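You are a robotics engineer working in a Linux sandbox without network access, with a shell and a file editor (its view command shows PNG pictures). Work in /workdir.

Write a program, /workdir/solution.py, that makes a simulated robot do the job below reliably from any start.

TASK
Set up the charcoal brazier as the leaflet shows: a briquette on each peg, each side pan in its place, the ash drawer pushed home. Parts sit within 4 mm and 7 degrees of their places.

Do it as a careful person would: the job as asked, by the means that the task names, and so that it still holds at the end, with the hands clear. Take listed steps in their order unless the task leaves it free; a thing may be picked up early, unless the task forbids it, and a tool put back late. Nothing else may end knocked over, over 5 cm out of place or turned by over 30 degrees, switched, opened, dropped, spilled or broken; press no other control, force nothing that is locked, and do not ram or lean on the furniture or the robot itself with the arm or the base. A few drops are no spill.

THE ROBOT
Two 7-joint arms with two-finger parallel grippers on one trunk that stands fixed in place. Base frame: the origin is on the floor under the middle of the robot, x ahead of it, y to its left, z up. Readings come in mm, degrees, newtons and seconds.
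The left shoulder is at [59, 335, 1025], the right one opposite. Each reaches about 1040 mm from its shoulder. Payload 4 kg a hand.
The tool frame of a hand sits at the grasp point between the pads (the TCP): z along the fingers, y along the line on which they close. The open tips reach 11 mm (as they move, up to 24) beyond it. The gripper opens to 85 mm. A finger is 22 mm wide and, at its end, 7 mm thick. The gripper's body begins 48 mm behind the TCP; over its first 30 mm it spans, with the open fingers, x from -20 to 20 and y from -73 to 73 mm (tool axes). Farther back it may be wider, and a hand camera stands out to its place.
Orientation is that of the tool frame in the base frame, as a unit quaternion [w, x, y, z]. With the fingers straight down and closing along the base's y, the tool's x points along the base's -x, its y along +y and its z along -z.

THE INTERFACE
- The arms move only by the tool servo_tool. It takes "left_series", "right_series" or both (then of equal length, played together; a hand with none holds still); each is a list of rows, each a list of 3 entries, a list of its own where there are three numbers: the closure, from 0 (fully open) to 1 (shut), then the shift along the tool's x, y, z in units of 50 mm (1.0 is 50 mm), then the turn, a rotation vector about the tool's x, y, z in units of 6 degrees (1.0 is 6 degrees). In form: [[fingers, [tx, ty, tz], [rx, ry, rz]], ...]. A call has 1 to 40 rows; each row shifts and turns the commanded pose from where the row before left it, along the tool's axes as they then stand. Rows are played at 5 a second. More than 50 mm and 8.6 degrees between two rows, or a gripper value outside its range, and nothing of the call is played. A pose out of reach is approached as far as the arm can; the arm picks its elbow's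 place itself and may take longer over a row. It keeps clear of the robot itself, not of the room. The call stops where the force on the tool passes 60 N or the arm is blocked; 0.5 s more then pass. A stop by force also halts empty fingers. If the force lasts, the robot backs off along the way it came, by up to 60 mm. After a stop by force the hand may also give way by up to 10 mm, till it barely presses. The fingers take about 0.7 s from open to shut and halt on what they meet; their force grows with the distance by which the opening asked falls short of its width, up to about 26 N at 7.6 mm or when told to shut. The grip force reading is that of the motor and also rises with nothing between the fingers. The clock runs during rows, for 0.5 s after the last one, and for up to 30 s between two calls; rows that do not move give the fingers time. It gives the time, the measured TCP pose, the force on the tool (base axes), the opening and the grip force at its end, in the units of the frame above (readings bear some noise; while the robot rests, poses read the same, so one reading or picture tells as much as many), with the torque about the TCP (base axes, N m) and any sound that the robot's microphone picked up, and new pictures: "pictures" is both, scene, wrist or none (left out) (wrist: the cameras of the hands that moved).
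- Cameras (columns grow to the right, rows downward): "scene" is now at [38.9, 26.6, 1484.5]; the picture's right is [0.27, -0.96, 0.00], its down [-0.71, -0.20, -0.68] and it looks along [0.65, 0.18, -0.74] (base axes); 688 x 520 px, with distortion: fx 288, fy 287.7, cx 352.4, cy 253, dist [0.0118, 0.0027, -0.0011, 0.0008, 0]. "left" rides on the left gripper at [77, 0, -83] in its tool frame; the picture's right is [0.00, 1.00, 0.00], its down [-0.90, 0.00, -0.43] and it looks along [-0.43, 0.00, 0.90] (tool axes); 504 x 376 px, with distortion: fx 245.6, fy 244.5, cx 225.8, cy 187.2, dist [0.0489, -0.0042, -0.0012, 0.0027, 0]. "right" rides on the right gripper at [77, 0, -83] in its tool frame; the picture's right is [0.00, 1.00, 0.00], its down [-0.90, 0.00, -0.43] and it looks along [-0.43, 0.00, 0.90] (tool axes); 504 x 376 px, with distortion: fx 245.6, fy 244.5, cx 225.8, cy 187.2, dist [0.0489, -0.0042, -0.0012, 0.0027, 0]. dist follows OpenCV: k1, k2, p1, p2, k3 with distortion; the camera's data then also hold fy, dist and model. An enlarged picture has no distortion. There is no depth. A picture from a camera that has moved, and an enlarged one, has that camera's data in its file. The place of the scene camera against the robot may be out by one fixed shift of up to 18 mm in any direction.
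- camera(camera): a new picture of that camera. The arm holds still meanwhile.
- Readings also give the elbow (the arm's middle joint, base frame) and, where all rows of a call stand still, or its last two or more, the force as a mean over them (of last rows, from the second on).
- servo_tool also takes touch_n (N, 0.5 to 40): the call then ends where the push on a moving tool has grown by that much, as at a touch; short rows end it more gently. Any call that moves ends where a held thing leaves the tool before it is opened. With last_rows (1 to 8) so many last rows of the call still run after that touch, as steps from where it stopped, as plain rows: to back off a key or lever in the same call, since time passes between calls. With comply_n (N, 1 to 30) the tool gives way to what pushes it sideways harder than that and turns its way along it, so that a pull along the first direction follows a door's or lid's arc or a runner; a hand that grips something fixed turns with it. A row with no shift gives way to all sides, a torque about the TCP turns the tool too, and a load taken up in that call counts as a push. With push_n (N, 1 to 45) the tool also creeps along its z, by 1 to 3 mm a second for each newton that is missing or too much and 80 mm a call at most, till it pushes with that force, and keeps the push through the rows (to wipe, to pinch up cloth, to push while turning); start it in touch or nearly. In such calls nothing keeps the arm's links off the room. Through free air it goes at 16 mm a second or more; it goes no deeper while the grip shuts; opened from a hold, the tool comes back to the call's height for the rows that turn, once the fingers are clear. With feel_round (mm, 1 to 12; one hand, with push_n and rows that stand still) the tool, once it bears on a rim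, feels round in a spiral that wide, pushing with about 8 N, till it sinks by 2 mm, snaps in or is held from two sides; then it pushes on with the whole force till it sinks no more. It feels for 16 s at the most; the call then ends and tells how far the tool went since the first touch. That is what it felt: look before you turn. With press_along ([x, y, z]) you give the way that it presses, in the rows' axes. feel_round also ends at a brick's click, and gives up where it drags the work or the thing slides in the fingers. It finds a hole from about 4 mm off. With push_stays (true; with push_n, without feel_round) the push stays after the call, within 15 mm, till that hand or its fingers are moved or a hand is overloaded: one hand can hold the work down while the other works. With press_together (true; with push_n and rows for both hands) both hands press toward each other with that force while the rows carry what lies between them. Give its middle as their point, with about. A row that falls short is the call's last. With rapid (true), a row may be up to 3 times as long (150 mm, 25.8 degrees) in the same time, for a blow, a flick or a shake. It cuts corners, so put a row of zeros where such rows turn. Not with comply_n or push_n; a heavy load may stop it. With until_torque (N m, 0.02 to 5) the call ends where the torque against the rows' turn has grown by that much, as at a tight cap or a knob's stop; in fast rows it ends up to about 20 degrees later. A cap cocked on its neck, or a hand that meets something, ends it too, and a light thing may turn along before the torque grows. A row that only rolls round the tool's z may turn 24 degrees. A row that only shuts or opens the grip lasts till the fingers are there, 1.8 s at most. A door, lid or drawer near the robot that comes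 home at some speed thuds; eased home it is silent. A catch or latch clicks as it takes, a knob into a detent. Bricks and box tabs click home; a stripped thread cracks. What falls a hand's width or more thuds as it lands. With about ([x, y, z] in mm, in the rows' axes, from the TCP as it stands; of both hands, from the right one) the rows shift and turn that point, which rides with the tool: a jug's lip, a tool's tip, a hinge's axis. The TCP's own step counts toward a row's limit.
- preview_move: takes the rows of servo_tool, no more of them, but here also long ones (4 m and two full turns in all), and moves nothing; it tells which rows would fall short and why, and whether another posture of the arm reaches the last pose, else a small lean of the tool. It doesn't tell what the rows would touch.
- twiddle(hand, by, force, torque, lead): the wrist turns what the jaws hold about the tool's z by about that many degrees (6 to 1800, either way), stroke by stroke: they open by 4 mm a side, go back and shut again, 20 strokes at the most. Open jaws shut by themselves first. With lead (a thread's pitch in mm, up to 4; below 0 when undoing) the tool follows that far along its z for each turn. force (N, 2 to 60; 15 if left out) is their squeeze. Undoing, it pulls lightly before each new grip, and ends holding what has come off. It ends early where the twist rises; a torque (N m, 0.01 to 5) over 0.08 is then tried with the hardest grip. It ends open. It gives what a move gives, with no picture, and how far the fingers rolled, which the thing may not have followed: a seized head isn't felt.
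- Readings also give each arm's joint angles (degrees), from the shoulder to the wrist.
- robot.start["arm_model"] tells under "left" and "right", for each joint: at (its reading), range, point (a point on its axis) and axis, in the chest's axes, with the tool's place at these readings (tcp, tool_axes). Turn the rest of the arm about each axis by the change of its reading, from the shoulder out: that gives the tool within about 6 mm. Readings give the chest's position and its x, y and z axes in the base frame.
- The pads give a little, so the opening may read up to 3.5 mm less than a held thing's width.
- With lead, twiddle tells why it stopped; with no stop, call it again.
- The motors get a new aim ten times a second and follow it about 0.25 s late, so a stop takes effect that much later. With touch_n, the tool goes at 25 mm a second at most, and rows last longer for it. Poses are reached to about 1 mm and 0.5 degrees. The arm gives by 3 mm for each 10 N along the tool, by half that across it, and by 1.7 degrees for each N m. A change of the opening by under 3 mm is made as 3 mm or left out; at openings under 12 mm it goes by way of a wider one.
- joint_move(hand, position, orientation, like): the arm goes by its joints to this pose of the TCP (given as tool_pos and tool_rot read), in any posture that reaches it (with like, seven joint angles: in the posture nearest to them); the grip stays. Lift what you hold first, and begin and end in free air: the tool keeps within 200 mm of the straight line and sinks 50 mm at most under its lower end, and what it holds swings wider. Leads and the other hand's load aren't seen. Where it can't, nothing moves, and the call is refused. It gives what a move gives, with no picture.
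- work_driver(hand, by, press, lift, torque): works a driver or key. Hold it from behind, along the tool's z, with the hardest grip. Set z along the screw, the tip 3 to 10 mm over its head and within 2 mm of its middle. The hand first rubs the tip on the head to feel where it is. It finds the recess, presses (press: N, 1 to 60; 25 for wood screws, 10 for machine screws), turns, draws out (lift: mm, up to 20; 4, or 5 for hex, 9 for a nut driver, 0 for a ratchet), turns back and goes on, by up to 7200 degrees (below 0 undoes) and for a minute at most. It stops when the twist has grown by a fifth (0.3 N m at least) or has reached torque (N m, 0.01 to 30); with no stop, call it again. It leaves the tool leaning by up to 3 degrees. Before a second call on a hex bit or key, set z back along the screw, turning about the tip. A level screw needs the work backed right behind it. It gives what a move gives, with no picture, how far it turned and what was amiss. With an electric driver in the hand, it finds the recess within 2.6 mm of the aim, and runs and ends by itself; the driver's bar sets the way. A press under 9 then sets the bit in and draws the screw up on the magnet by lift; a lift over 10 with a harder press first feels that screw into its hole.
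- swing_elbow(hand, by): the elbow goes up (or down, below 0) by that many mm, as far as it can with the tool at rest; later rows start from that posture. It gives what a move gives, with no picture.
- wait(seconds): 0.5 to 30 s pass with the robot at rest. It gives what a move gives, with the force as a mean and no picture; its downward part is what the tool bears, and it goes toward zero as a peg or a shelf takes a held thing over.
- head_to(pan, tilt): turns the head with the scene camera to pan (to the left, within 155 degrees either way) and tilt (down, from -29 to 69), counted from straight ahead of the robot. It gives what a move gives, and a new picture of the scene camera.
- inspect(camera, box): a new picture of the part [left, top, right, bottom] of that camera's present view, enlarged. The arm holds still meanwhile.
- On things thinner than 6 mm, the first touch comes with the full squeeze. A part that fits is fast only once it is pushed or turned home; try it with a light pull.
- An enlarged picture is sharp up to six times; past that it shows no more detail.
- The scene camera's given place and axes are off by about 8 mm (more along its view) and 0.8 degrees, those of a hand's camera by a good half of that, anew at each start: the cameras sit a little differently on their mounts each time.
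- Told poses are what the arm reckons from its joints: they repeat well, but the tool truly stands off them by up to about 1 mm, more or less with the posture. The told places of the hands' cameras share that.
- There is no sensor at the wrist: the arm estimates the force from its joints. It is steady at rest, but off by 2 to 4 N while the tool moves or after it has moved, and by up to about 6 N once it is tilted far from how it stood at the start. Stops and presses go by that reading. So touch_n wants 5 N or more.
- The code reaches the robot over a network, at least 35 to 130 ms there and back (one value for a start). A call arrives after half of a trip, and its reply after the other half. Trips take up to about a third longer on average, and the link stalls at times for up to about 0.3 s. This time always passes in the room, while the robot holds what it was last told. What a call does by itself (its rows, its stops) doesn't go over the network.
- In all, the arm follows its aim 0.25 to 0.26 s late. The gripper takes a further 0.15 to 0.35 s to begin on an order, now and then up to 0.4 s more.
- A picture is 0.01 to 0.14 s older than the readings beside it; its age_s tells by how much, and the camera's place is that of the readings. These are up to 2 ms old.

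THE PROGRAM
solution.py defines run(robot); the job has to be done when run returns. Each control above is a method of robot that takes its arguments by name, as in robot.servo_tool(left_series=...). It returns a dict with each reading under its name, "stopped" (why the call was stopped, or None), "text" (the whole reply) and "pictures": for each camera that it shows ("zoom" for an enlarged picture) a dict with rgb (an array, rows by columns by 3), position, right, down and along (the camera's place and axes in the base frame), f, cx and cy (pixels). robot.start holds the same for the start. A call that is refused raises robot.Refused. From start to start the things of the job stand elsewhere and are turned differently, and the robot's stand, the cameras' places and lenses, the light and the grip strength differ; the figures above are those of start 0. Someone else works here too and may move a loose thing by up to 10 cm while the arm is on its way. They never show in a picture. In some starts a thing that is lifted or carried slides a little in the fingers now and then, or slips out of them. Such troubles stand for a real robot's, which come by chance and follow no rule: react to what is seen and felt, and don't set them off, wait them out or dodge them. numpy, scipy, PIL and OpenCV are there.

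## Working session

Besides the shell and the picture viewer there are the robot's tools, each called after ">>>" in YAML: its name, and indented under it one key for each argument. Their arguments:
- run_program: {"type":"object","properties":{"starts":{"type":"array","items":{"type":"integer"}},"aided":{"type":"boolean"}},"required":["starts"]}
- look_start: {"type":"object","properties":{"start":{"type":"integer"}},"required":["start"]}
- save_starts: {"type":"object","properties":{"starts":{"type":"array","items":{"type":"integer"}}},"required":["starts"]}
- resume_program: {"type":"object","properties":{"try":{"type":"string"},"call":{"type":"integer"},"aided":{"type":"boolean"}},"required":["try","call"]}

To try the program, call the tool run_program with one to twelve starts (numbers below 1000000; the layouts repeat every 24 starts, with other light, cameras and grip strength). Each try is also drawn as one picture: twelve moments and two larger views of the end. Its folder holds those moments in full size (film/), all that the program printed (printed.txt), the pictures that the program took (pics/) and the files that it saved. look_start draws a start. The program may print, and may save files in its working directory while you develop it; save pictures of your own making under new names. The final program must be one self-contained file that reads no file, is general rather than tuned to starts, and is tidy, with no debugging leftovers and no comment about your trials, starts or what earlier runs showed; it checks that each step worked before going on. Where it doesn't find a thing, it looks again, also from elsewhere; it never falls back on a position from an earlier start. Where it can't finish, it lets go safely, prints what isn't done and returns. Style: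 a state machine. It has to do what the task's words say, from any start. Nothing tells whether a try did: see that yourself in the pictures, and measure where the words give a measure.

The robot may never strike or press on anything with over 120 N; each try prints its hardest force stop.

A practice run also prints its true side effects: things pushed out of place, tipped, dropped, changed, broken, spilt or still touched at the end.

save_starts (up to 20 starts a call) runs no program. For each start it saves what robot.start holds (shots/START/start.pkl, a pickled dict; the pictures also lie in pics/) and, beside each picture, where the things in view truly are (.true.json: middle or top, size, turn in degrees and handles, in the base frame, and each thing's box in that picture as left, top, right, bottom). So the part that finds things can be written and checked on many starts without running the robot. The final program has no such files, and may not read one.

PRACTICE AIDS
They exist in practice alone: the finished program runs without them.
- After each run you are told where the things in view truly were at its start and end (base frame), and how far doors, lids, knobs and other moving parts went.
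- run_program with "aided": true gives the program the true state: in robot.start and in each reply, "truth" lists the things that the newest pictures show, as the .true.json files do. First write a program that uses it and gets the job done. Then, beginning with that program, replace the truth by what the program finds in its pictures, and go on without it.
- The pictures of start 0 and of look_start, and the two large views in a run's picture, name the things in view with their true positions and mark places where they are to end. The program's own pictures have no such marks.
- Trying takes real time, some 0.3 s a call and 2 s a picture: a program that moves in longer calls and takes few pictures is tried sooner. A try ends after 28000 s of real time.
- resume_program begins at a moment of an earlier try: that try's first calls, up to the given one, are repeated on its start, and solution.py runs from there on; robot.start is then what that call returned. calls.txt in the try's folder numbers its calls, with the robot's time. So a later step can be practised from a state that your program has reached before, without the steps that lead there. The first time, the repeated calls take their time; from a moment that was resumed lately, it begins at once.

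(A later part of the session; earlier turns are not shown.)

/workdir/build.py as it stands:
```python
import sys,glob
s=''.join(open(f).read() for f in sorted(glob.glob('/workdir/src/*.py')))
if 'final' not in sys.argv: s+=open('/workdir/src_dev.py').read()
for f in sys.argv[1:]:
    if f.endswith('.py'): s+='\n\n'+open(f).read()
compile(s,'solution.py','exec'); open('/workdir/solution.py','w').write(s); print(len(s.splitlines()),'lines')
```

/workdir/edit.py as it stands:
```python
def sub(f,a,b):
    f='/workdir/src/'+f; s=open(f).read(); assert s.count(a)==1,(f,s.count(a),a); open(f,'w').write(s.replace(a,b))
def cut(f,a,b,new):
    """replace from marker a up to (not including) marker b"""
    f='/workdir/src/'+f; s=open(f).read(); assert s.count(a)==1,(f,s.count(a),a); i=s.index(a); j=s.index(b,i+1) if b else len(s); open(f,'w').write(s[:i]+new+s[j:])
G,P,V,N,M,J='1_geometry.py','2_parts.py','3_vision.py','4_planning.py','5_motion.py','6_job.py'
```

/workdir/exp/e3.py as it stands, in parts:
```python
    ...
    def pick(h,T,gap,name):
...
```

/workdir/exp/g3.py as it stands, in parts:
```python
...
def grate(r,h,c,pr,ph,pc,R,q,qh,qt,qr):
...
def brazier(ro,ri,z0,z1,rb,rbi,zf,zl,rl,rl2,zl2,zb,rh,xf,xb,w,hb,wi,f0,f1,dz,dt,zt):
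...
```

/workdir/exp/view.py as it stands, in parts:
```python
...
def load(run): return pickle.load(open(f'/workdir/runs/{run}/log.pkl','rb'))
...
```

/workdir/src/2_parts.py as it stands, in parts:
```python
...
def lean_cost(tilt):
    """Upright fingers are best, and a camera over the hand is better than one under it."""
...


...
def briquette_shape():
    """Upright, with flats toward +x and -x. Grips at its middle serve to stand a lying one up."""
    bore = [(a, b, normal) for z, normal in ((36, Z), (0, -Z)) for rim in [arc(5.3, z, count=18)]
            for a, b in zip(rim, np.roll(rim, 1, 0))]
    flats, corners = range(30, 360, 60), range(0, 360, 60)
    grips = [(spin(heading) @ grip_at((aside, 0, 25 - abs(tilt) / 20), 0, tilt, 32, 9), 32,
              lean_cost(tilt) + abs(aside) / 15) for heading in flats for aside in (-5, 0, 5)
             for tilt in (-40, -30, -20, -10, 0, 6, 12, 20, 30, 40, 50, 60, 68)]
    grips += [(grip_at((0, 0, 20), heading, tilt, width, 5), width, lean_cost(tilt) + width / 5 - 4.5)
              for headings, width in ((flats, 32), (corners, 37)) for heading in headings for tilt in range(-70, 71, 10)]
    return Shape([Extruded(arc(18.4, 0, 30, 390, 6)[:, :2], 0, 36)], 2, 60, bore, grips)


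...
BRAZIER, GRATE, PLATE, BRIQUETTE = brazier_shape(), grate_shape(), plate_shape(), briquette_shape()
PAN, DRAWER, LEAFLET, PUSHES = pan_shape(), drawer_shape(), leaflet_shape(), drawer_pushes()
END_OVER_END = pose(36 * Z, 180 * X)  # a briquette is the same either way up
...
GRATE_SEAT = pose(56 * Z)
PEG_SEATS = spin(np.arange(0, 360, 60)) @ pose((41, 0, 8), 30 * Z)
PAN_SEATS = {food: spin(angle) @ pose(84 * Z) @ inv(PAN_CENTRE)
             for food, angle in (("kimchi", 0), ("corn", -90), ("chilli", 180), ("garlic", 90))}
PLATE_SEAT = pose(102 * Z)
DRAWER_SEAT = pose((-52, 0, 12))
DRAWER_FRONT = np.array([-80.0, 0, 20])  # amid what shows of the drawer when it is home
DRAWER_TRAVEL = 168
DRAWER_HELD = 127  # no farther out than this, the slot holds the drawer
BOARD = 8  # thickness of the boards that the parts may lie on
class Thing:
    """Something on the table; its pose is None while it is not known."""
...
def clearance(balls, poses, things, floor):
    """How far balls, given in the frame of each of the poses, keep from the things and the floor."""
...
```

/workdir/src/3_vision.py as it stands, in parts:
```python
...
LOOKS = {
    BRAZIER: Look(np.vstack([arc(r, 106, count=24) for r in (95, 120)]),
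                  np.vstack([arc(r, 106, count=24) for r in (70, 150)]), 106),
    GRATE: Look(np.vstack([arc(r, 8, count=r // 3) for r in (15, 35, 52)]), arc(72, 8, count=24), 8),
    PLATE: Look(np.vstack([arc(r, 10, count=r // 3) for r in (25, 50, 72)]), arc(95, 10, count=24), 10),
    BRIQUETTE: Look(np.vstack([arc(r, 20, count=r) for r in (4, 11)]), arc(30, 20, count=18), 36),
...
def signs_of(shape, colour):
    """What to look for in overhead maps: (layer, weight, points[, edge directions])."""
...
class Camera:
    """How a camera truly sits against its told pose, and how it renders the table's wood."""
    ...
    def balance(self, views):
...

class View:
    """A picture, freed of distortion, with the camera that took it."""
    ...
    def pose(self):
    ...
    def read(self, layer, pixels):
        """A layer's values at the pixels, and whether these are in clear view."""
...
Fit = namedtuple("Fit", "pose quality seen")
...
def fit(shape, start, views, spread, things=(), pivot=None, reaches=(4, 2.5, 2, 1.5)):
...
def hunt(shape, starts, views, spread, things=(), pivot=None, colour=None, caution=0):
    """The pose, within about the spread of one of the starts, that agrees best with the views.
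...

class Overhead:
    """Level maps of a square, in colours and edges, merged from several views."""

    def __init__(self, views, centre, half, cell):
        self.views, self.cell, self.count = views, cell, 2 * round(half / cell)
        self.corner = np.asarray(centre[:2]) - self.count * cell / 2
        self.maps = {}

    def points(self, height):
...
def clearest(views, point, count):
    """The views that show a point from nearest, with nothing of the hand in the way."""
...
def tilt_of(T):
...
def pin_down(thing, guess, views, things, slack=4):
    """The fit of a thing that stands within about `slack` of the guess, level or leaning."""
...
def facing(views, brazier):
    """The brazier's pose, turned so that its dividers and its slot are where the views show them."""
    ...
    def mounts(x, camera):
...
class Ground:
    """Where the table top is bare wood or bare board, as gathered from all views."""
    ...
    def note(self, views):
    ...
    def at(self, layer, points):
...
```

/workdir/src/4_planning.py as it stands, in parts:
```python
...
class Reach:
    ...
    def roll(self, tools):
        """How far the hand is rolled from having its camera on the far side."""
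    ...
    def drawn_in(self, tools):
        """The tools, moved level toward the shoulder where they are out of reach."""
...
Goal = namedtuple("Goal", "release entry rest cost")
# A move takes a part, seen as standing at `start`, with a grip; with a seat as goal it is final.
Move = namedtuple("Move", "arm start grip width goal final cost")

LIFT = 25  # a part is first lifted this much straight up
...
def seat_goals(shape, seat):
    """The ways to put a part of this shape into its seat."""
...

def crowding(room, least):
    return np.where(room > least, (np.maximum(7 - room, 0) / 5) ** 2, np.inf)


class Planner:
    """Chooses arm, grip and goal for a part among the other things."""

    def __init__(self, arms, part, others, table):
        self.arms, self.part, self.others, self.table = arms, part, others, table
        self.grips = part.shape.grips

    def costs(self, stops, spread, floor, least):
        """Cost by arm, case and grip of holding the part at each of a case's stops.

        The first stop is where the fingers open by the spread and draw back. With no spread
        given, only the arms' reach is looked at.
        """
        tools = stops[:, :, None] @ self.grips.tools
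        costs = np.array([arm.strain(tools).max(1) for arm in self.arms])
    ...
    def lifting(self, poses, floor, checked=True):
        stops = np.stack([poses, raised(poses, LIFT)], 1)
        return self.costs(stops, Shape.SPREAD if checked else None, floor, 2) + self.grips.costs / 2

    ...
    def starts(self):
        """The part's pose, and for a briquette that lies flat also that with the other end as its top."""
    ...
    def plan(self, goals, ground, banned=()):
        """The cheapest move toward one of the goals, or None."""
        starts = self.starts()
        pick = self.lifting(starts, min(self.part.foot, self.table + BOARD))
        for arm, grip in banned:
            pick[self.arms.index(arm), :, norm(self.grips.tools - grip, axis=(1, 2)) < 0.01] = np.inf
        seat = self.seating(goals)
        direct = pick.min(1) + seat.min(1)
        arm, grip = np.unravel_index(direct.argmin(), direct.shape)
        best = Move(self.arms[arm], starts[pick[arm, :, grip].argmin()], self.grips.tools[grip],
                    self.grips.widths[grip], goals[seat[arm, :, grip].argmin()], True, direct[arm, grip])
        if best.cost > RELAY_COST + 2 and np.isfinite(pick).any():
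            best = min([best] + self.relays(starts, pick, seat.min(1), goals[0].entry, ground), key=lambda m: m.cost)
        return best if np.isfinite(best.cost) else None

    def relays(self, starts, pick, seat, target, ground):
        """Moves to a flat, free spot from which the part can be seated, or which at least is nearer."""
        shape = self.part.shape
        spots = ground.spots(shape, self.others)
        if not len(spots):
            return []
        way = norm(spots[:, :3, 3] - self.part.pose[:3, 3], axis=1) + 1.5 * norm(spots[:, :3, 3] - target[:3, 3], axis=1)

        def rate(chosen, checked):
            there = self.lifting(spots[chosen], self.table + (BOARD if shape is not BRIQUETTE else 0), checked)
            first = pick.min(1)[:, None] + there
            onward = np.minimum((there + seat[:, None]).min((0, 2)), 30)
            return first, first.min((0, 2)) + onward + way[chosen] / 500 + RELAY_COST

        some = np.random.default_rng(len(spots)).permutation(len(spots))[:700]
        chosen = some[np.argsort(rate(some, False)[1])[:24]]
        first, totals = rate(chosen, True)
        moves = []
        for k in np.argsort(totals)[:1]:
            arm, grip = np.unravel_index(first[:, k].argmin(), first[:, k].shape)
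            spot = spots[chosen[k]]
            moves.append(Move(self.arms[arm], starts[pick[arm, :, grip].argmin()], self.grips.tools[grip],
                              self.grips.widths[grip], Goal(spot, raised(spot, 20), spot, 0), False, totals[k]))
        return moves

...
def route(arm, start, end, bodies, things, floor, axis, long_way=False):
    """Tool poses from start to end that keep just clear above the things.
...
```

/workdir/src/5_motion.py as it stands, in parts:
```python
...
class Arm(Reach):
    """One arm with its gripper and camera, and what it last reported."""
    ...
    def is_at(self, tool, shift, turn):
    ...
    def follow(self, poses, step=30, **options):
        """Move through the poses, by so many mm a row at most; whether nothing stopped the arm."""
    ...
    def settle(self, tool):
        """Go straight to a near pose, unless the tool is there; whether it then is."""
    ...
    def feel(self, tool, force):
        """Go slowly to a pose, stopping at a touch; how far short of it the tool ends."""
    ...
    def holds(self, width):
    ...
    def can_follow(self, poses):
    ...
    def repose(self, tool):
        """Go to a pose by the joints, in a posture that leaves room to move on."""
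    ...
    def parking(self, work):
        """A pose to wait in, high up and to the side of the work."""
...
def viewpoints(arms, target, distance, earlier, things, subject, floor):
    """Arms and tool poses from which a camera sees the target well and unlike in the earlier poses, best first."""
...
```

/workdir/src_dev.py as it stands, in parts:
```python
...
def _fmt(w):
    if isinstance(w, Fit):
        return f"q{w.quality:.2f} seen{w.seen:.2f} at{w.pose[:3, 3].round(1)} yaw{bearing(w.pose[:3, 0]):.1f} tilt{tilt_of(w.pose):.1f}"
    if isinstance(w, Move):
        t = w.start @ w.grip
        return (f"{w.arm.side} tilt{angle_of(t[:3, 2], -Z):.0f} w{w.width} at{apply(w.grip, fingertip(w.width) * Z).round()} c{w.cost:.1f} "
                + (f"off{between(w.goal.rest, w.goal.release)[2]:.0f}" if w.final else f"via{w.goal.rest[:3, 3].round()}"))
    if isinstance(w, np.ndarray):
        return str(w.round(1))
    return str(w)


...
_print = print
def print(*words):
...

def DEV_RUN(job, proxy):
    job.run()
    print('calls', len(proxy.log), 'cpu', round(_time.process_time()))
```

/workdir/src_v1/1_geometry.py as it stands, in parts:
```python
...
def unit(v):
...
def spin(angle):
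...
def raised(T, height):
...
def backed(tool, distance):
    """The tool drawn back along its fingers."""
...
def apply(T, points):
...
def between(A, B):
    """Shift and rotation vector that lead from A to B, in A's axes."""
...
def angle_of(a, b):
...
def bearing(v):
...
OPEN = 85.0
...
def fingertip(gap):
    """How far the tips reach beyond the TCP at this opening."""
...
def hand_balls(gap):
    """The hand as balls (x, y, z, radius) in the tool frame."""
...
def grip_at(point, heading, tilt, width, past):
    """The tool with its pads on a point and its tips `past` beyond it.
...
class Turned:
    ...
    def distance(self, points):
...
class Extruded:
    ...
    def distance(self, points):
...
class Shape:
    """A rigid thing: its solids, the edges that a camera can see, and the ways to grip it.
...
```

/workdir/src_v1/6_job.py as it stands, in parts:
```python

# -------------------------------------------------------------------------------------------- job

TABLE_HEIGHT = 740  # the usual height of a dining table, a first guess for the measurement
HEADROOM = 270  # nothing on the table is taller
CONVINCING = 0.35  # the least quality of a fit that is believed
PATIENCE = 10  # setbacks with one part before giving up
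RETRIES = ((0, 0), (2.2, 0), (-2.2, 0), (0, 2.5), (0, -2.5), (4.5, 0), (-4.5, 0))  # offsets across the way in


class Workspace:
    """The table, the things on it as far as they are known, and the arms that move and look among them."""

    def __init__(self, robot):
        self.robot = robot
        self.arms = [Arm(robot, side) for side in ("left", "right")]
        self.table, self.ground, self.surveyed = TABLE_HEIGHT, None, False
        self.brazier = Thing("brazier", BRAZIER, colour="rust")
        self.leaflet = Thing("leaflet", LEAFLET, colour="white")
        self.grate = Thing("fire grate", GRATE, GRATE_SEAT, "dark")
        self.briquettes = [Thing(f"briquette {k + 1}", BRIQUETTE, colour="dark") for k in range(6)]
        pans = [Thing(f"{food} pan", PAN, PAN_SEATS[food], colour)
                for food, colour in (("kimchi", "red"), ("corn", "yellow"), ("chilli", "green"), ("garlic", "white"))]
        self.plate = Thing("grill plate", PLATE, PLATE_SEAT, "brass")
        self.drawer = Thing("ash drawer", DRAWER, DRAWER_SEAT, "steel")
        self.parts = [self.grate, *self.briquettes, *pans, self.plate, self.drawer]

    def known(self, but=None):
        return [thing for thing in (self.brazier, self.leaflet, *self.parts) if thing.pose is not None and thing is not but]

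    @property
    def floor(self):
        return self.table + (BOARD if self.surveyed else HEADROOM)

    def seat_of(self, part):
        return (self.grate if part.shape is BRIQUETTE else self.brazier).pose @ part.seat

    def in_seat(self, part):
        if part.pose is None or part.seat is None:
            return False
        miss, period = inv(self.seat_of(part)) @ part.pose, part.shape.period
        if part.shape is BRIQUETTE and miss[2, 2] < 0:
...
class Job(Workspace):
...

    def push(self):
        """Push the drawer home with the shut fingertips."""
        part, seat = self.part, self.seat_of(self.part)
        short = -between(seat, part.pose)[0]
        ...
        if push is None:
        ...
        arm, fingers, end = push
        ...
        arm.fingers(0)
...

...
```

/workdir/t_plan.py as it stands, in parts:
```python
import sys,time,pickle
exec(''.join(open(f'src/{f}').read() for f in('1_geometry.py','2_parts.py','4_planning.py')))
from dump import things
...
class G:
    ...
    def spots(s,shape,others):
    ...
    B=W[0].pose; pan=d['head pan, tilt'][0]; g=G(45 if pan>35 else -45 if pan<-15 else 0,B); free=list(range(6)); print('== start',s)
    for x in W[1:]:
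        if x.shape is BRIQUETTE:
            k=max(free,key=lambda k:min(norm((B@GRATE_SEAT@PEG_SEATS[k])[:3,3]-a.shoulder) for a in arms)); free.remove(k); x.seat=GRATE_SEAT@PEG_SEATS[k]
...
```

```bash
cd /workdir && python3 - <<'EOF'
from edit import *
sub(V,'''class Overhead:''','''def track(shape, start, views, spread, things, pivot=None):
    """The fit of a shape that is likely to be at the start, or within about the spread of it."""
    spread = np.array(spread, float)
    near = hunt(shape, start[None], views, spread, things, pivot, caution=0.01)
    return fit(shape, near, views, spread / 2, things, pivot, reaches=(2.5, 2, 1.5))


class Overhead:''')
open('src/6_job.py','w').write('''

# -------------------------------------------------------------------------------------------- job

TABLE_HEIGHT = 740  # the usual height of a dining table, a first guess for the measurement
HEADROOM = 270  # nothing on the table is taller
ON_TABLE, ON_BRAZIER = (6,), (64, 84, 104, 120)  # heights at which a part may come to lie
PATIENCE = 12  # setbacks with one part before giving up
RETRIES = ((0, 0), (2.2, 0), (-2.2, 0), (4.5, 0), (0, 2.5), (0, -2.5), (-4.5, 0))  # offsets across the way in


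class Workspace:
    """The table, the things on it as far as they are known, and the arms that move and look among them."""

    def __init__(self, robot):
        self.robot = robot
        self.arms = [Arm(robot, side) for side in ("left", "right")]
        self.table, self.ground, self.surveyed = TABLE_HEIGHT, None, False
        self.blanks = []  # places where a close look showed nothing
        self.brazier = Thing("brazier", BRAZIER, colour="rust")
        self.leaflet = Thing("leaflet", LEAFLET, colour="white")
        self.grate = Thing("fire grate", GRATE, GRATE_SEAT, "dark")
        self.briquettes = [Thing(f"briquette {k + 1}", BRIQUETTE, colour="charcoal") for k in range(6)]
        pans = [Thing(f"{food} pan", PAN, PAN_SEATS[food], colour)
                for food, colour in (("kimchi", "red"), ("corn", "yellow"), ("chilli", "green"), ("garlic", "white"))]
        self.plate = Thing("grill plate", PLATE, PLATE_SEAT, "brass")
        self.drawer = Thing("ash drawer", DRAWER, DRAWER_SEAT, "steel")
        self.parts = [self.grate, *self.briquettes, *pans, self.plate, self.drawer]

    def known(self, but=None):
        things = (self.brazier, self.leaflet, *self.parts)
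        return [thing for thing in things if thing.pose is not None and thing is not but]

    @property
    def floor(self):
        return self.table + (BOARD if self.surveyed else HEADROOM)

    def base_of(self, part):
        return self.grate if part.shape is BRIQUETTE else self.brazier

    def seat_of(self, part):
        return self.base_of(part).pose @ part.seat

    def in_seat(self, part, at):
        miss, period = inv(self.seat_of(part)) @ at, part.shape.period
        if part.shape is BRIQUETTE and miss[2, 2] < 0:
            miss = miss @ END_OVER_END
        shift = apply(miss, part.shape.centre) - part.shape.centre
        turn = (bearing(miss[:3, 0]) + period / 2) % period - period / 2
        say("   miss", part.name, shift.round(1), round(turn, 1), round(tilt_of(miss), 1))
        if part.shape is PAN:  # down in the trough, it has no room to be off
            return norm(shift) < 5.5 and max(abs(turn), tilt_of(miss)) < 8.5
        leeway = 3.2 if part.shape is PLATE else 4.5  # peg and pocket leave the others little play
        return norm(shift[:2]) < leeway and abs(shift[2]) < 3.2 and max(abs(turn), tilt_of(miss)) < 5

    def in_slot(self, part):
        """The offset from home of the drawer's front, if this is the drawer and it is in its slot."""
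        if part is self.drawer:
            miss = inv(self.seat_of(part)) @ part.pose
            offset = apply(miss, DRAWER_FRONT) - DRAWER_FRONT
            if offset[0] > 15 - DRAWER_TRAVEL and norm(offset[1:]) < 25 and angle_of(miss[:3, 0], X) < 20:
                return offset
        return None

    def fly(self, arm, end, load=None, held=None):
        """Bring a tool through free air to a pose; whether it got there."""
        bodies, axis, things = hand_balls(round(arm.gap)), Z, self.known(load)
        if load:
            bodies = np.vstack([bodies, np.c_[apply(held, load.shape.skin[:, :3]), load.shape.skin[:, 3] + 2]])
            axis = held[:3, 2]
        paths = [route(arm, arm.tool, end, bodies, things, self.floor, axis, long_way) for long_way in (False, True)]
        for path in sorted(paths, key=lambda path: arm.roll(np.array(path)).max() // 165):
            if arm.can_follow(path):
                return arm.follow(path) and arm.is_at(end, 6, 3)
        high = [arm.drawn_in(raised(tool, max(self.table + HEADROOM + 60 - tool[2, 3], 0))) for tool in (arm.tool, end)]
        return (arm.follow([high[0]]) and arm.repose(high[1])
                and arm.follow(route(arm, arm.tool, end, bodies, things, self.floor, axis)) and arm.is_at(end, 6, 3))

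    def park(self, arm):
        if not arm.parked:
            arm.parked = self.fly(arm, arm.parking(self.brazier.centre if self.brazier.pose is not None else 700 * X))

    def travel(self, arm, end, load=None, held=None):
        """Fly with one arm, the other out of its way."""
        self.park(self.arms[1 - self.arms.index(arm)])
        arm.parked = False
        return self.fly(arm, end, load, held)

    def look(self, target, distance, count, arms=None, but=None):
        """Pictures of a point from so many different sides, all by one arm."""
        views, tools = [], []
        for _ in range(count):
            for arm, tool in viewpoints(arms or self.arms, target, distance, tools, self.known(), but, self.floor):
                if self.travel(arm, tool):
                    arm.fingers(OPEN)
                    views.append(arm.view())
                    tools.append(tool)
                    arms = [arm]
                    break
        if self.ground and views:
            self.ground.note(views)
        return views

    def sweep(self):
        """Points from over which the whole table is seen."""
        frame = pose(self.brazier.pose[:3, 3]) @ spin(bearing(self.brazier.centre))
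        return [apply(frame, np.array([depth, side * out, 20])) for side in (-1, 1)
                for depth, out in ((-150, 270), (-150, 460), (70, 460), (70, 270))]

    def brazier_in(self, views, around, half, cell):
        """The brazier's rough pose in a square of the views, or None."""
        peaks = Overhead(views, around, half, cell).peaks(signs_of(BRAZIER, "rust"), [0], self.table) if views else []
        return peaks[0][1] if peaks and peaks[0][0] > 0.38 else None

    def possible(self, thing, at, top):
        """Whether a thing could be there: borne by the table or the brazier, and where no other is."""
        centre, core = apply(at, thing.shape.centre), apply(at, LOOKS[thing.shape].core)
        raised_by = apply(at, thing.shape.vertices)[:, 2].min() - self.table
        borne = raised_by < 45 or norm(centre[:2] - self.brazier.centre[:2]) < 135
        others = [other for other in self.known(thing) if not (other is self.grate and other.seated)]
        return (borne and self.ground.at(top, at[:3, 3]) and not any(covers(other, core) for other in others)
                and sum(norm(centre - blank) < 15 for blank in self.blanks) < 2)

    def find(self, thing, overhead, levels):
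        """Look for a thing standing at about one of these heights over the table; whether it was found."""
        shape, top, fits = thing.shape, self.ground.top(), []
        signs, turns = signs_of(shape, thing.colour), np.arange(0, 360, 7.5) if shape.period == 360 else [0]
        peaks = [peak for level in levels for peak in overhead.peaks(signs, turns, self.table + level)[:40]]
        if thing.seat is not None and levels != ON_TABLE:
            peaks.append((0.6, self.seat_of(thing)))
        for score, guess in sorted(peaks, key=lambda peak: -peak[0]):
            if score < max([0.45] + [best - 0.15 for best, _ in fits]) or len(fits) > len(levels):
                break
            views = clearest(overhead.views, apply(guess, shape.centre), 3)
            if views and self.possible(thing, guess, top):
                found = pin_down(thing, guess, views, self.known(thing))
                say("   find", thing.name, round(score, 2), found)
                if shape is LEAFLET:
                    fits.append((score, found._replace(pose=guess)))
                elif found.quality > CONVINCING - 0.05 and self.possible(thing, found.pose, top):
                    fits.append((score, found))
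        if fits:
            thing.pose = max(fits, key=lambda item: item[0] / 2 + item[1].quality)[1].pose
        return bool(fits)

    def stands(self, base, views):
        """Whether the brazier or its grate is where it was, for all that the views show."""
        found = track(base.shape, base.pose, views, (2, 2, 0.5, 0.01, 0.01, 1), self.known(base))
        say("   base", found, between(base.pose, found.pose))
        return found.seen < 0.15 or found.quality > 0.4 and norm(found.pose[:3, 3] - base.pose[:3, 3]) < 3.5

    def review(self, part, views, around):
        """Check on the parts next to this one: find those that have moved, doubt those that sit wrong."""
        for thing in self.parts:
            if (thing.pose is None or thing is part or thing is self.grate and thing.seated
                    or norm(thing.centre - part.centre) > 130 + thing.shape.radius):
                continue
            found = track(thing.shape, thing.pose, views, (2, 2, 1.5, 2, 2, 3), self.known(thing))
            say("   neighbour", thing.name, found)
            if found.seen < 0.4:
                continue
            if not thing.seated and found.quality < CONVINCING:
                self.find(thing, around, ON_TABLE)
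            elif thing.seated and thing.setbacks < 3 and (found.quality < 0.35 or not self.in_seat(thing, found.pose)):
                thing.seated = False
                thing.setbacks += 1
                print(f"{thing.name}: it needs another look")


def covers(thing, points):
    """Whether a good share of the points lie in the thing, or in its hollow."""
    local = apply(inv(thing.pose), points)
    if thing.shape is BRAZIER:
        return (norm(local[:, :2], axis=1) < 110).mean() > 0.3 and local[:, 2].mean() < 50
    low, high = thing.shape.vertices.min(0), thing.shape.vertices.max(0)
    if thing.shape is not BRIQUETTE:
        local[:, 2] = np.where((local[:, 2] > low[2] - 25) & (local[:, 2] < high[2] + 10), low[2] + 1.5, local[:, 2])
    return (thing.shape.distance(local, 10) < 4).mean() > 0.3


class Job(Workspace):
    """The state machine: each state is a method that returns the next state."""

    def __init__(self, robot):
        super().__init__(robot)
        self.part, self.views = self.brazier, []
        self.move = self.held = self.last_seen = None
        self.banned, self.catches = [], 0
        self.pushed = self.disturbed = False

    def run(self):
        state = self.locate
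        while state:
            state = state()

    def setback(self, state, reason):
        self.part.setbacks += 1
        print(f"{self.part.name}: {reason}")
        return state if self.part.setbacks <= PATIENCE else self.finish

    def locate(self):
        """Find the brazier roughly: in the first pictures, else by turning the head."""
        pictures, scene, attempt = self.robot.start["pictures"], Camera("scene"), self.brazier.setbacks
        if attempt == 0:
            views = [View(pictures["scene"], scene)]
            views += [View(pictures[arm.side], arm.camera, arm.tool, arm.gap) for arm in self.arms]
        else:
            for arm in self.arms:
                self.park(arm)
            pan = (0, 45, -45, 20, -20, 80, -80)[(attempt - 1) % 7]
            views = [View(self.robot.head_to(pan=pan, tilt=45)["pictures"]["scene"], scene)]
        for view in views:
            view.camera.balance([view])
        self.brazier.pose = self.brazier_in(views, 400 * X, 900, 5)
        return self.setback(self.locate, "not in sight") if self.brazier.pose is None else self.calibrate

    def calibrate(self):
        """Look at the brazier with both hands to find how their cameras sit."""
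        self.views = []
        for arm in sorted(self.arms, key=lambda arm: norm(self.brazier.centre - arm.shoulder)):
            views = self.look(apply(self.brazier.pose, 90 * Z), 290, 3, [arm], self.brazier)
            if views:
                arm.camera.balance(views)
            self.views += views
        rough = self.brazier_in(self.views, self.brazier.centre, 250, 3)
        found = calibrate(self.views, rough, 10) if rough is not None else Fit(None, 0, 0)
        say("   brazier", found)
        if found.quality < CONVINCING:
            return self.setback(self.locate, "not made out")
        self.brazier.pose, self.table = found.pose, found.pose[2, 3]
        return self.survey

    def survey(self):
        """Find all things on the table."""
        self.ground = Ground(self.brazier.pose[:3, 3])
        self.ground.note(self.views)
        for target in self.sweep():
            self.views += self.look(target, 370, 1)
        self.brazier.pose = facing(self.views, self.brazier.pose)
        overhead = Overhead(self.views, self.brazier.centre, 720, 4)
        self.find(self.leaflet, overhead, (0,))
        for part in self.parts[::-1]:
            self.find(part, overhead, ON_TABLE)
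        self.surveyed = True
        return self.measure

    def measure(self):
        """Take close views of the brazier, to settle its pose and the cameras' mounts."""
        for arm in self.arms[::-1]:
            self.views += self.look(apply(self.brazier.pose, 80 * Z), 170, 2, [arm], self.brazier)
        self.views += self.look(apply(self.brazier.pose, np.array([-150, 0, 25])), 220, 1)
        found = calibrate(self.views, facing(self.views, self.brazier.pose), 3)
        say("   brazier", found, *[between(np.eye(4), arm.camera.mount) for arm in self.arms])
        self.disturbed = found.quality < CONVINCING
        if not self.disturbed:
            self.brazier.pose, self.table = found.pose, found.pose[2, 3]
        return self.choose

    def relocate(self):
        """Find the brazier again; what sits in it has moved with it."""
        before = self.brazier.pose
        views = self.look(apply(before, 90 * Z), 290, 3, but=self.brazier)
        fits = [track(BRAZIER, before, views, (4, 4, 0.3, 0.01, 0.01, 3), self.known(self.brazier))] if views else []
        rough = self.brazier_in(views, self.brazier.centre, 250, 3)
        if rough is not None:
            turned = pose(rough[:3, 3] - before[:3, 3]) @ before @ spin(np.arange(-44, 45, 2))
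            start = hunt(BRAZIER, turned, views, np.array([4, 4, 0.3, 0.01, 0.01, 1]))
            fits.append(fit(BRAZIER, start, views, (3, 3, 0.3, 0.01, 0.01, 2)))
        found = max(fits + [Fit(before, 0, 0)], key=lambda found: found.quality)
        say("   relocated", found, between(before, found.pose))
        if found.quality < 0.4:
            return self.setback(self.relocate, "the brazier is not made out")
        for thing in [self.brazier] + [part for part in self.parts if part.seated]:
            thing.pose = found.pose @ inv(before) @ thing.pose
        self.disturbed = False
        return self.setback(self.examine, "the brazier has been measured anew")

    def choose(self):
        """Take up the next part in the leaflet's order; briquettes may come in any, the far pegs first."""
        waiting = [part for part in self.parts if not part.seated]
        if not waiting:
            return self.finish
        self.part, self.banned, self.last_seen = waiting[0], [], None
        if self.part.shape is BRIQUETTE:
            self.part = min((part for part in waiting if part.shape is BRIQUETTE), key=lambda part: (
                part.seat is None, part.pose is None, part.pose is None or norm(part.centre - self.brazier.centre)))
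        if self.part.seat is None:
            taken = [part.seat for part in self.briquettes if part.seat is not None]
            free = [seat for seat in PEG_SEATS if not any(np.array_equal(seat, peg) for peg in taken)]
            self.part.seat = max(free, key=lambda seat: min(
                norm((self.grate.pose @ seat)[:3, 3] - arm.shoulder) for arm in self.arms))
        return self.search if self.part.pose is None else self.examine

    def examine(self):
        """Measure the part from close by, and tell from that what it needs."""
        part = self.part
        self.last_seen = part.centre if self.in_slot(part) is None else apply(part.pose, DRAWER_FRONT)
        self.views = self.look(self.last_seen, 165 + part.shape.radius * 0.7, 2, but=part)
        if not self.views:
            return self.setback(self.search, "it cannot be seen from close by")
        found = pin_down(part, part.pose, self.views, self.known(part))
        say("   examine", part.name, found)
        if found.quality < CONVINCING:
            self.blanks.append(part.centre)
            part.pose = None
            return self.setback(self.search, "not where it was")
        part.pose = found.pose
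        if self.disturbed or not self.stands(self.brazier, self.views):
            return self.relocate
        self.review(part, self.views, Overhead(self.views, part.centre, 330, 3))
        offset = self.in_slot(part)
        if offset is None:
            part.seated = part is not self.drawer and self.in_seat(part, part.pose)
            return self.choose if part.seated else self.plan
        say("   drawer", offset)
        part.pose = self.seat_of(part) @ pose(offset)
        part.seated = offset[0] > (-3 if self.pushed else -1)
        return self.choose if part.seated else self.push

    def search(self):
        """Look for the part where it was last seen, then on the brazier, then all over the table."""
        part, top = self.part, apply(self.brazier.pose, 90 * Z)
        targets = [] if self.last_seen is None else [np.r_[self.last_seen[:2], self.table + 20]]
        for target in targets + [top] + self.sweep():
            near = norm(target - top) < 300
            views = self.look(target, 300, 3 if near else 2)
            if views and self.find(part, Overhead(views, target, 260, 3), ON_TABLE + ON_BRAZIER * int(near)):
                return self.examine
        print(f"{part.name}: not found")
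        return self.finish

    def plan(self):
        """Choose arm, grip and goal; where there is no room for that, make do with less."""
        part = self.part
        for leeway in (1, 0.5, 0):
            planner = Planner(self.arms, part, self.known(part), self.table, leeway)
            self.move = planner.plan(seat_goals(part.shape, self.seat_of(part)), self.ground, self.banned)
            if self.move:
                say("   move", self.move, leeway)
                part.pose = self.move.start
                part.setbacks += not self.move.final
                return self.approach
        self.banned = []
        return self.setback(self.examine, "no way to take it")

    def approach(self):
        """Go to just before the grip and make sure that the part is still there."""
        part, move, arm = self.part, self.move, self.move.arm
        tool = part.pose @ move.grip
        arm.fingers(move.opening)
        if not (self.travel(arm, backed(tool, 30)) and arm.follow([backed(tool, 22)], 8)):
            self.banned.append((arm, move.grip))
            return self.setback(self.examine, "the arm does not get to it")
        view, others = arm.view(), self.known(part)
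        found = track(part.shape, part.pose, [view], (2, 2, 1.5, 1, 1, 2), others)
        say("   near", found, between(part.pose, found.pose))
        if found.seen > 0.1 and (found.quality < 0.42 or norm(found.pose[:3, 3] - part.pose[:3, 3]) > 4):
            self.withdraw(8)
            return self.setback(self.examine, "it has moved")
        part.pose = fit(part.shape, part.pose, self.views + [view], (1, 1, 1, 0.3, 0.3, 1), others, reaches=(2, 1.5)).pose
        return self.grasp

    def withdraw(self, distance=30):
        arm = self.move.arm
        arm.follow([backed(arm.tool, distance), raised(backed(arm.tool, distance), 20)], 12)

    def let_go(self):
        self.move.arm.fingers(self.move.arm.gap + 7)
        self.withdraw()

    def grasp(self):
        part, move, arm = self.part, self.move, self.move.arm
        tool = part.pose @ move.grip
        if arm.feel(tool, 9) > 3 or not arm.settle(tool):
            self.withdraw()
            self.banned.append((arm, move.grip))
            return self.setback(self.examine, "the fingers met something")
        arm.fingers(0)
        say("   gap", arm.gap, arm.reply[f"{arm.side}_grip_force"])
        if not arm.holds(move.width):
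            self.let_go()
            return self.setback(self.examine, "the grip missed")
        self.held, self.catches, self.blanks = inv(move.grip), 0, []
        self.move = move._replace(start=part.pose)
        arm.follow([raised(arm.tool, LIFT)], 10)
        return self.carry

    def dropped(self):
        arm = self.move.arm
        self.last_seen = apply(arm.tool @ self.held, self.part.shape.centre)
        self.part.pose, self.banned = None, []
        arm.follow([raised(arm.tool, 40)], 12)
        return self.setback(self.search, "it slipped out of the fingers")

    def turn_back(self, reason):
        """Make the place that the part was taken from its goal."""
        move = self.move
        print(f"{self.part.name}: {reason}")
        self.part.setbacks += 1
        self.banned.append((move.arm, move.grip))
        self.move = move._replace(goal=Goal(move.start, raised(move.start, LIFT), move.start, 0), final=False)
        self.catches = 0
        return self.carry

    def carry(self):
        part, move, arm = self.part, self.move, self.move.arm
        arrived = arm.holds(move.width) and self.travel(arm, move.goal.entry @ inv(self.held), part, self.held)
        if not arm.holds(move.width):
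            return self.dropped
        if not arrived and move.goal.rest is not move.start:
            return self.turn_back("the arm does not get to the goal")
        return self.align

    def align(self):
        """Measure how the part sits in the hand, and that the brazier still stands where it did."""
        part, move, arm = self.part, self.move, self.move.arm
        view, gripped = arm.view(), arm.tool @ inv(move.grip)
        pads = arm.tool @ pose((fingertip(move.width) - 8) * Z)
        found = track(part.shape, gripped, [view], (2, 0.8, 3, 1, 1.5, 1), self.known(part), pads)
        say("   in hand", found, between(gripped, found.pose))
        if found.quality > CONVINCING:
            self.held = inv(arm.tool) @ found.pose
        part.pose = arm.tool @ self.held
        if move.final and not self.stands(self.brazier, [view]):
            self.disturbed = True
            return self.turn_back("the brazier seems to have moved")
        return self.lower

    def lower(self):
        """Bring the part into its goal by feel; after a catch, try a little to the side."""
        part, move, arm = self.part, self.move, self.move.arm
        goal, slides = move.goal, part is self.drawer and move.final
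        way = unit(goal.release[:3, 3] - goal.entry[:3, 3])
        first = Z if slides else unit(np.cross(arm.tool[:3, 1], Z))
        aside = pose(np.array(RETRIES[self.catches]) @ [first, np.cross(way, first)])
        entry, release = (aside @ at @ inv(self.held) for at in (goal.entry, goal.release))
        beyond = 0 if norm(goal.release - goal.rest) > 0.1 else 2.5 if move.final else BOARD + 2
        arm.settle(entry)
        short = max(arm.feel(pose(way * beyond) @ release, 6) - beyond, 0)
        say("   lowered", round(short, 1), bool(arm.reply["stopped"]), arm.gap)
        if not arm.holds(move.width):
            return self.dropped
        allowed = DRAWER_HELD + 5 - norm(goal.rest[:3, 3] - self.seat_of(part)[:3, 3]) if slides else 3.5
        if short > allowed and move.final:
            arm.follow([entry], 10)
            self.catches += 1
            print(f"{part.name}: it caught on the way in")
            return self.align if self.catches < len(RETRIES) else self.turn_back("it does not go in")
        part.pose, self.pushed = pose(-way * short * slides) @ goal.rest, False
        if goal.rest is not move.start:
            self.banned = []
        self.let_go()
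        return self.examine if part.setbacks <= PATIENCE else self.finish

    def push(self):
        """Push the drawer home with the shut fingertips."""
        part, seat = self.part, self.seat_of(self.part)
        short = -between(seat, part.pose)[0]
        push = Planner(self.arms, part, self.known(part), self.table).push(seat, short)
        if push is None:
            self.pushed = True
            return self.setback(self.examine if short < 3 else self.plan, "no way to push it")
        arm, fingers, end = push
        start = part.pose @ pose(-10 * X) @ fingers
        arm.fingers(0)
        if self.travel(arm, backed(start, 30)) and arm.settle(start):
            left = arm.feel(seat @ pose((4 - end) * X) @ fingers, 25)
            say("   pushed", round(short, 1), end, round(left, 1), arm.reply["stopped"], arm.gap)
            clear = pose(-12 * seat[:3, 0]) @ arm.tool
            arm.follow([clear, backed(clear, 30)], 12)
            part.pose, self.pushed = seat @ pose(-max(end + left - 4, 0) * X), end == 0
        part.setbacks += 1
        return self.examine if part.setbacks <= PATIENCE else self.finish

    def finish(self):
        for arm in self.arms:
            self.park(arm)
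        undone = [part.name for part in self.parts if not part.seated]
        print("Not done: " + ", ".join(undone) if undone else "The brazier is set up.")


def say(*words):
    pass


def run(robot):
    Job(robot).run()
''')
# planner with leeway
sub(N,'Move = namedtuple("Move", "arm start grip width goal final cost")','Move = namedtuple("Move", "arm start grip width opening goal final cost")')
sub(N,'''    """Chooses arm, grip and goal for a part among the other things."""

    def __init__(self, arms, part, others, table):
        self.arms, self.part, self.others, self.table = arms, part, others, table
        self.grips = part.shape.grips
''','''    """Chooses arm, grip and goal for a part among the other things; a leeway under 1 allows less room."""

    def __init__(self, arms, part, others, table, leeway=1):
        self.arms, self.part, self.others, self.table = arms, part, others, table
        self.grips = part.shape.grips
        self.spread, self.slack = Shape.SPREAD * (1 + leeway) / 2, 2.5 * (1 - leeway)

    def move(self, arm, start, grip, goal, final, cost):
        width = self.grips.widths[grip]
        return Move(self.arms[arm], start, self.grips.tools[grip], width, width + self.spread, goal, final, cost)
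''')
sub(N,'crowding(room, least)\n        return costs','crowding(room, least - self.slack)\n        return costs')
sub(N,'Shape.SPREAD if checked','self.spread if checked')
sub(N,'''        best = Move(self.arms[arm], starts[pick[arm, :, grip].argmin()], self.grips.tools[grip],
                    self.grips.widths[grip], goals[seat[arm, :, grip].argmin()], True, direct[arm, grip])
''','''        start, goal = starts[pick[arm, :, grip].argmin()], goals[seat[arm, :, grip].argmin()]
        best = self.move(arm, start, grip, goal, True, direct[arm, grip])
''')
cut(N,'        moves = []\n','    def push','''        best = totals.argmin()
        arm, grip = np.unravel_index(first[:, best].argmin(), first[:, best].shape)
        spot = spots[chosen[best]]
        start, goal = starts[pick[arm, :, grip].argmin()], Goal(spot, raised(spot, 20), spot, 0)
        return [self.move(arm, start, grip, goal, False, totals[best])]

''')
s=open('src_dev.py').read()
s=s[:s.index('def DEV_RUN')]+'''def _snap(job):
    things = [job.brazier, job.leaflet, *job.parts]
    m = job.move
    return dict(things={t.name: (t.pose, t.seat, t.seated, t.setbacks) for t in things}, part=job.part.name, table=job.table,
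                held=job.held, move=m and m._replace(arm=m.arm.side, goal=tuple(m.goal))._asdict(), last_seen=job.last_seen,
                cams={a.side: (a.camera.mount, a.camera.doubt, a.camera.wood) for a in job.arms})


def DEV_HOOK(job, state):
    return state


def DEV_RUN(job, proxy):
    state, snaps = job.locate, []
    try:
        while state:
            snaps.append(dict(_snap(job), state=state.__name__, call=len(proxy.log) - 1))
            state = DEV_HOOK(job, state)()
    finally:
        _pickle.dump((snaps, job.ground and (job.ground.centre, job.ground.table, job.ground.votes)), open('snaps.pkl', 'wb'))
    _print('calls', len(proxy.log), 'cpu', round(_time.process_time()))
'''
s=s.replace('''        return f"q{w.quality''','''        if w.pose is None:
            return "nothing"
        return f"q{w.quality''')
open('src_dev.py','w').write(s)
EOF
python3 build.py && sed -i "s/f'src\/{f}'/f'src\/{f}'/" t_plan.py && (python3 t_plan.py 0 1 2 3 4 5 6 7 8 9 10 11 > /tmp/p1.txt & python3 t_plan.py 12 13 14 15 16 17 18 19 20 21 22 23 > /tmp/p2.txt; wait; cat /tmp/p1.txt /tmp/p2.txt | grep -v "pan\|kimchi\|corn\|chilli\|garlic\|plate\|drawer\|grate" | cut -c1-150)
```

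```text
1779 lines
Still running in the background as job /tmp/bash_jobs.1000/b9852118d6b6 (pid 3593).
```

```bash
cd /workdir; cat /tmp/bash_jobs.1000/b9852118d6b6/stdout | head -120; tail -5 /tmp/bash_jobs.1000/b9852118d6b6/stderr
```

```text
1779 lines
{'g': 168, 'p': 168, 'q': 414, 'k': 260, 'd': 158} 135
== start 0
   briquet l tilt10 w37 at[-0. -1. 15.] c4.5
   briquet r tilt40 w37 at[ 3. -0. 16.] c9.0 via[627.  82.] | l tilt6 w32 at[ 1.  0. 16.] c0.8
   briquet r tilt12 w32 at[ 2.  1. 16.] c4.9 via[627.  82.] | l tilt0 w32 at[ 0. -0. 16.] c0.6
   briquet r tilt30 w32 at[ 4.  2. 16.] c35.0 via[677.  82.] | r tilt30 w32 at[ 4.  2. 16.] c34.0 via[677.  82.] | r tilt30 w32 at[ 4.  2. 16.] c34.0 
   time 75
== start 1
   briquet NONE
   time 41
== start 2
   briquet NONE
   time 47
== start 3
   briquet r tilt6 w32 at[ 0.  1. 16.] c4.8 via[540.  13.] | l tilt0 w32 at[ 0. -0. 16.] c0.5
   briquet r tilt50 w32 at[ 6.  3. 17.] c36.9 via[815.  63.] | r tilt40 w32 at[ 5.  3. 16.] c35.3 via[790.  38.] | r tilt40 w32 at[ 5.  3. 16.] c34.7 
   time 72
== start 4
   briquet r tilt6 w32 at[ 1.  0. 16.] c5.0 via[556.  57.] | l tilt0 w32 at[ 0. -0. 16.] c0.5
   briquet r tilt30 w32 at[-4.  2. 16.] c5.8 via[531.   7.] | l tilt0 w32 at[-0. -0. 16.] c0.5
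   briquet r tilt40 w32 at[ 0.  6. 16.] c35.6 via[556.  57.] | l tilt0 w32 at[ 0. -0. 16.] c33.5 via[556.  57.] | l tilt0 w32 at[ 0. -0. 16.] c33.5 vi
   time 85
== start 5
   briquet r tilt6 w32 at[ 1.  0. 16.] c34.2 via[ 590. -541.] | r tilt0 w32 at[ 0. -0. 16.] c33.6 via[ 607. -523.] | r tilt0 w32 at[ 0. -0. 16.] c33.5
   time 70
== start 6
   briquet r tilt0 w32 at[ 0. -0. 16.] c5.0 via[583.  35.] | l tilt0 w32 at[ 0. -0. 16.] c0.7
   briquet r tilt40 w32 at[-0. -6. 16.] c5.7 via[533.  60.] | l tilt0 w32 at[ 0. -0. 16.] c0.6
   briquet r tilt40 w32 at[ 5.  3. 16.] c35.4 via[808. -15.] | r tilt30 w32 at[ 4.  2. 16.] c34.6 via[808. -15.] | r tilt30 w32 at[ 4.  2. 16.] c34.4 
   time 74
== start 7
   briquet r tilt6 w32 at[ 0.  1. 16.] c34.1 via[ 630. -584.] | r tilt0 w32 at[ 0. -0. 16.] c33.6 via[ 630. -584.] | r tilt0 w32 at[ 0. -0. 16.] c33.6
   time 76
== start 8
   briquet r tilt6 w32 at[-1.  0. 16.] c5.0 via[517. -11.] | l tilt0 w32 at[-0.  0. 16.] c0.5
   briquet r tilt40 w32 at[-5.  3. 16.] c6.3 via[492.  14.] | l tilt0 w32 at[ 0. -0. 16.] c0.5
   briquet r tilt40 w32 at[-5.  3. 16.] c35.8 via[492. -11.] | l tilt0 w32 at[ 0. -0. 16.] c33.7 via[542.  64.] | l tilt0 w32 at[ 0. -0. 16.] c33.5 vi
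   time 82
== start 9
   briquet NONE
   time 49
== start 10
   briquet r tilt12 w32 at[ 0.  2. 16.] c34.3 via[ 541. -519.] | r tilt12 w32 at[ 0.  2. 16.] c33.6 via[ 541. -519.] | r tilt12 w32 at[ 0.  2. 16.] c3
   time 76
== start 11
   briquet r tilt6 w32 at[ 0.  1. 16.] c5.8 via[630.  10.] | l tilt6 w32 at[ 1.  0. 16.] c1.5
   briquet r tilt6 w32 at[ 1. -0. 16.] c5.1 via[605.  10.] | l tilt0 w32 at[ 0. -0. 16.] c0.8
   briquet r tilt20 w32 at[-0. -3. 16.] c5.1 via[555.  10.] | l tilt0 w32 at[ 0. -0. 16.] c0.5
   briquet r tilt20 w32 at[ 3. -2. 16.] c34.5 via[630.  10.] | r tilt6 w32 at[ 1.  0. 16.] c33.6 via[630.  10.] | r tilt6 w32 at[ 1.  0. 16.] c33.6 vi
   time 84
{'g': 168, 'p': 168, 'q': 414, 'k': 260, 'd': 158} 135
== start 12
   briquet r tilt20 w32 at[ 3.  2. 16.] c34.3 via[ 656. -644.] | r tilt6 w32 at[ 1. -0. 16.] c33.7 via[ 656. -644.] | r tilt6 w32 at[ 1. -0. 16.] c33.
   time 70
== start 13
   briquet l tilt30 w32 at[ 0.  4. 16.] c34.8 via[549. 662.] | l tilt30 w32 at[ 0.  4. 16.] c34.5 via[549. 662.] | l tilt30 w32 at[ 0.  4. 16.] c34.5 
   time 74
== start 14
   briquet NONE
   time 42
== start 15
   briquet r tilt12 w32 at[ 0.  2. 16.] c5.1 via[619.  17.] | l tilt0 w32 at[ 0. -0. 16.] c0.6
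   briquet r tilt12 w32 at[ 2.  1. 16.] c4.7 via[619.  17.] | l tilt0 w32 at[ 0. -0. 16.] c0.5
   briquet r tilt20 w32 at[ 0.  3. 16.] c34.5 via[669.  17.] | r tilt20 w32 at[ 0.  3. 16.] c33.8 via[669.  17.] | r tilt20 w32 at[ 0.  3. 16.] c33.8 
   time 74
== start 16
   time 31
== start 17
   briquet r tilt30 w32 at[ 4.  2. 16.] c34.6 via[ 646. -593.] | r tilt6 w32 at[-0. -1. 16.] c33.6 via[ 646. -593.] | r tilt6 w32 at[-0. -1. 16.] c33.
   time 69
== start 18
   briquet NONE
   time 44
== start 19
   briquet l tilt30 w37 at[ 2.  0. 16.] c4.5
   briquet l tilt40 w37 at[ 3. -0. 16.] c8.6 via[419. 474.] | l tilt0 w32 at[ 0. -0. 16.] c0.5
   briquet l tilt20 w32 at[ 0.  3. 16.] c34.6 via[560. 616.] | l tilt20 w32 at[ 0.  3. 16.] c33.9 via[560. 616.] | l tilt20 w32 at[ 0.  3. 16.] c33.9 
   time 92
== start 20
   briquet r tilt20 w32 at[ 3. -2. 16.] c34.5 via[ 604. -700.] | r tilt6 w32 at[ 1. -0. 16.] c33.9 via[ 604. -700.] | r tilt6 w32 at[ 1. -0. 16.] c33.
   time 69
== start 21
   briquet r tilt20 w32 at[-3. -2. 16.] c34.6 via[ 542. -666.] | r tilt0 w32 at[ 0. -0. 16.] c33.8 via[ 613. -595.] | r tilt0 w32 at[ 0. -0. 16.] c33.
   time 69
== start 22
   briquet l tilt30 w32 at[-4.  2. 16.] c36.0 via[611. 307.] | l tilt0 w32 at[-0.  0. 16.] c34.0 via[469. 484.] | l tilt0 w32 at[-0.  0. 16.] c33.6 vi
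   time 71
== start 23
   briquet r tilt6 w32 at[ 1.  0. 16.] c5.2 via[612.  40.] | l tilt0 w32 at[ 0. -0. 16.] c0.8
   briquet r tilt20 w32 at[ 0.  3. 16.] c5.0 via[612.  40.] | l tilt0 w32 at[ 0. -0. 16.] c0.6
   briquet r tilt30 w32 at[-0. -4. 16.] c35.1 via[562.  65.] | l tilt0 w32 at[ 0. -0. 16.] c33.6 via[562.  65.] | l tilt0 w32 at[ 0. -0. 16.] c33.6 vi
   time 74
```

```bash
cd /workdir && cat > /tmp/v.py <<'EOF'
import sys; sys.path.insert(0,'/workdir')
from dev import *
def th(s,T): t=Thing('',s); t.pose=T; return t
W=[th(BRAZIER,np.eye(4)),th(GRATE,GRATE_SEAT)]+[th(BRIQUETTE,GRATE_SEAT@p) for p in PEG_SEATS[1:]]
seat=GRATE_SEAT@PEG_SEATS[0]
for h in (330,150):
  for past in (9,5):
    for aside in (5,7,9,11):
        o=[]
        for tilt in (-30,-20,-10,0,10,20,30,40):
            g=spin(h)@grip_at((aside*(1 if h==330 else -1),0,25-abs(tilt)/20),0,tilt,32,past); T=seat@g
            o.append(clearance(hand_balls(39),np.array([T,raised(T,12),backed(T,14),backed(T,30)]),W,0).min())
        print(h,past,aside,np.round(o,1))
EOF
python3 /tmp/v.py
```

```text
330 9 5 [-3.6 -0.7  0.   1.1 -1.3 -3.3 -4.9 -7.4]
330 9 7 [-3.6  1.   1.8  2.7  0.4 -1.6 -4.1 -7.4]
330 9 9 [-3.5  1.5  3.5  4.3  2.1  0.2 -3.2 -6. ]
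330 9 11 [-4.6 -0.1  4.2  6.   3.8  1.8 -1.7 -4.3]
330 5 5 [-0.1  0.4  0.6  1.1 -0.2 -2.8 -5.9 -8.3]
330 5 7 [-1.3  2.2  2.4  2.9  1.5 -1.7 -4.8 -6.6]
330 5 9 [-2.7  1.9  4.1  4.6  2.9 -0.2 -3.1 -4.9]
330 5 11 [-3.5  0.1  4.   6.3  4.4  1.3 -1.4 -4.3]
150 9 5 [-4.9 -3.3 -1.3  1.1  0.  -0.7 -3.6 -7.5]
150 9 7 [-4.1 -1.6  0.4  2.7  1.8  1.  -3.6 -6.2]
150 9 9 [-3.2  0.2  2.1  4.3  3.5  1.5 -3.5 -6.4]
150 9 11 [-1.7  1.8  3.8  6.   4.2 -0.1 -4.6 -8.3]
150 5 5 [-5.9 -2.8 -0.2  1.1  0.6  0.4 -0.1 -5. ]
150 5 7 [-4.8 -1.7  1.5  2.9  2.4  2.2 -1.3 -6.2]
150 5 9 [-3.1 -0.2  2.9  4.6  4.1  1.9 -2.7 -7.6]
150 5 11 [-1.4  1.3  4.4  6.3  4.   0.1 -3.5 -7.7]
```

```bash
cd /workdir && python3 - <<'EOF'
from edit import *
sub(P,'lean_cost(tilt) + abs(aside) / 15) for heading in flats for aside in (-5, 0, 5)','lean_cost(tilt) + abs(aside) / 12) for heading in flats for aside in (-9, 0, 9)')
sub(P,'"""Upright, with flats toward +x and -x. Grips at its middle serve to stand a lying one up."""','''"""Upright, with flats toward +x and -x.

    Grips aside of the middle let the fingers in between two neighbours; low ones stand a lying briquette up.
    """''')
s=open('t_plan.py').read().replace("    for x in W[1:]:\n","    for x in W[1:8] if 'B' in os.environ else W[1:]:\n").replace('import sys,time,pickle','import sys,time,pickle,os'); open('t_plan.py','w').write(s)
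EOF
export B=1 OMP_NUM_THREADS=1; (timeout 560 python3 t_plan.py 0 1 2 3 4 5 6 7 8 9 10 11 > /tmp/p1.txt & timeout 560 python3 t_plan.py 12 13 14 15 16 17 18 19 20 21 22 23 > /tmp/p2.txt; wait; cat /tmp/p1.txt /tmp/p2.txt | grep -c via;  cat /tmp/p1.txt /tmp/p2.txt | grep -E "==|NONE|c[0-9][0-9]\.|\| .* c[3-9]" | cut -c1-150 | tr '\n' ' ' | sed 's/== start//g')
```

```text
21
 0  1    briquet NONE  2    briquet NONE  3  4  5  6  7  8  9  10  11  12  13  14    briquet NONE  15  16  17  18  19  20  21  22  23 
```

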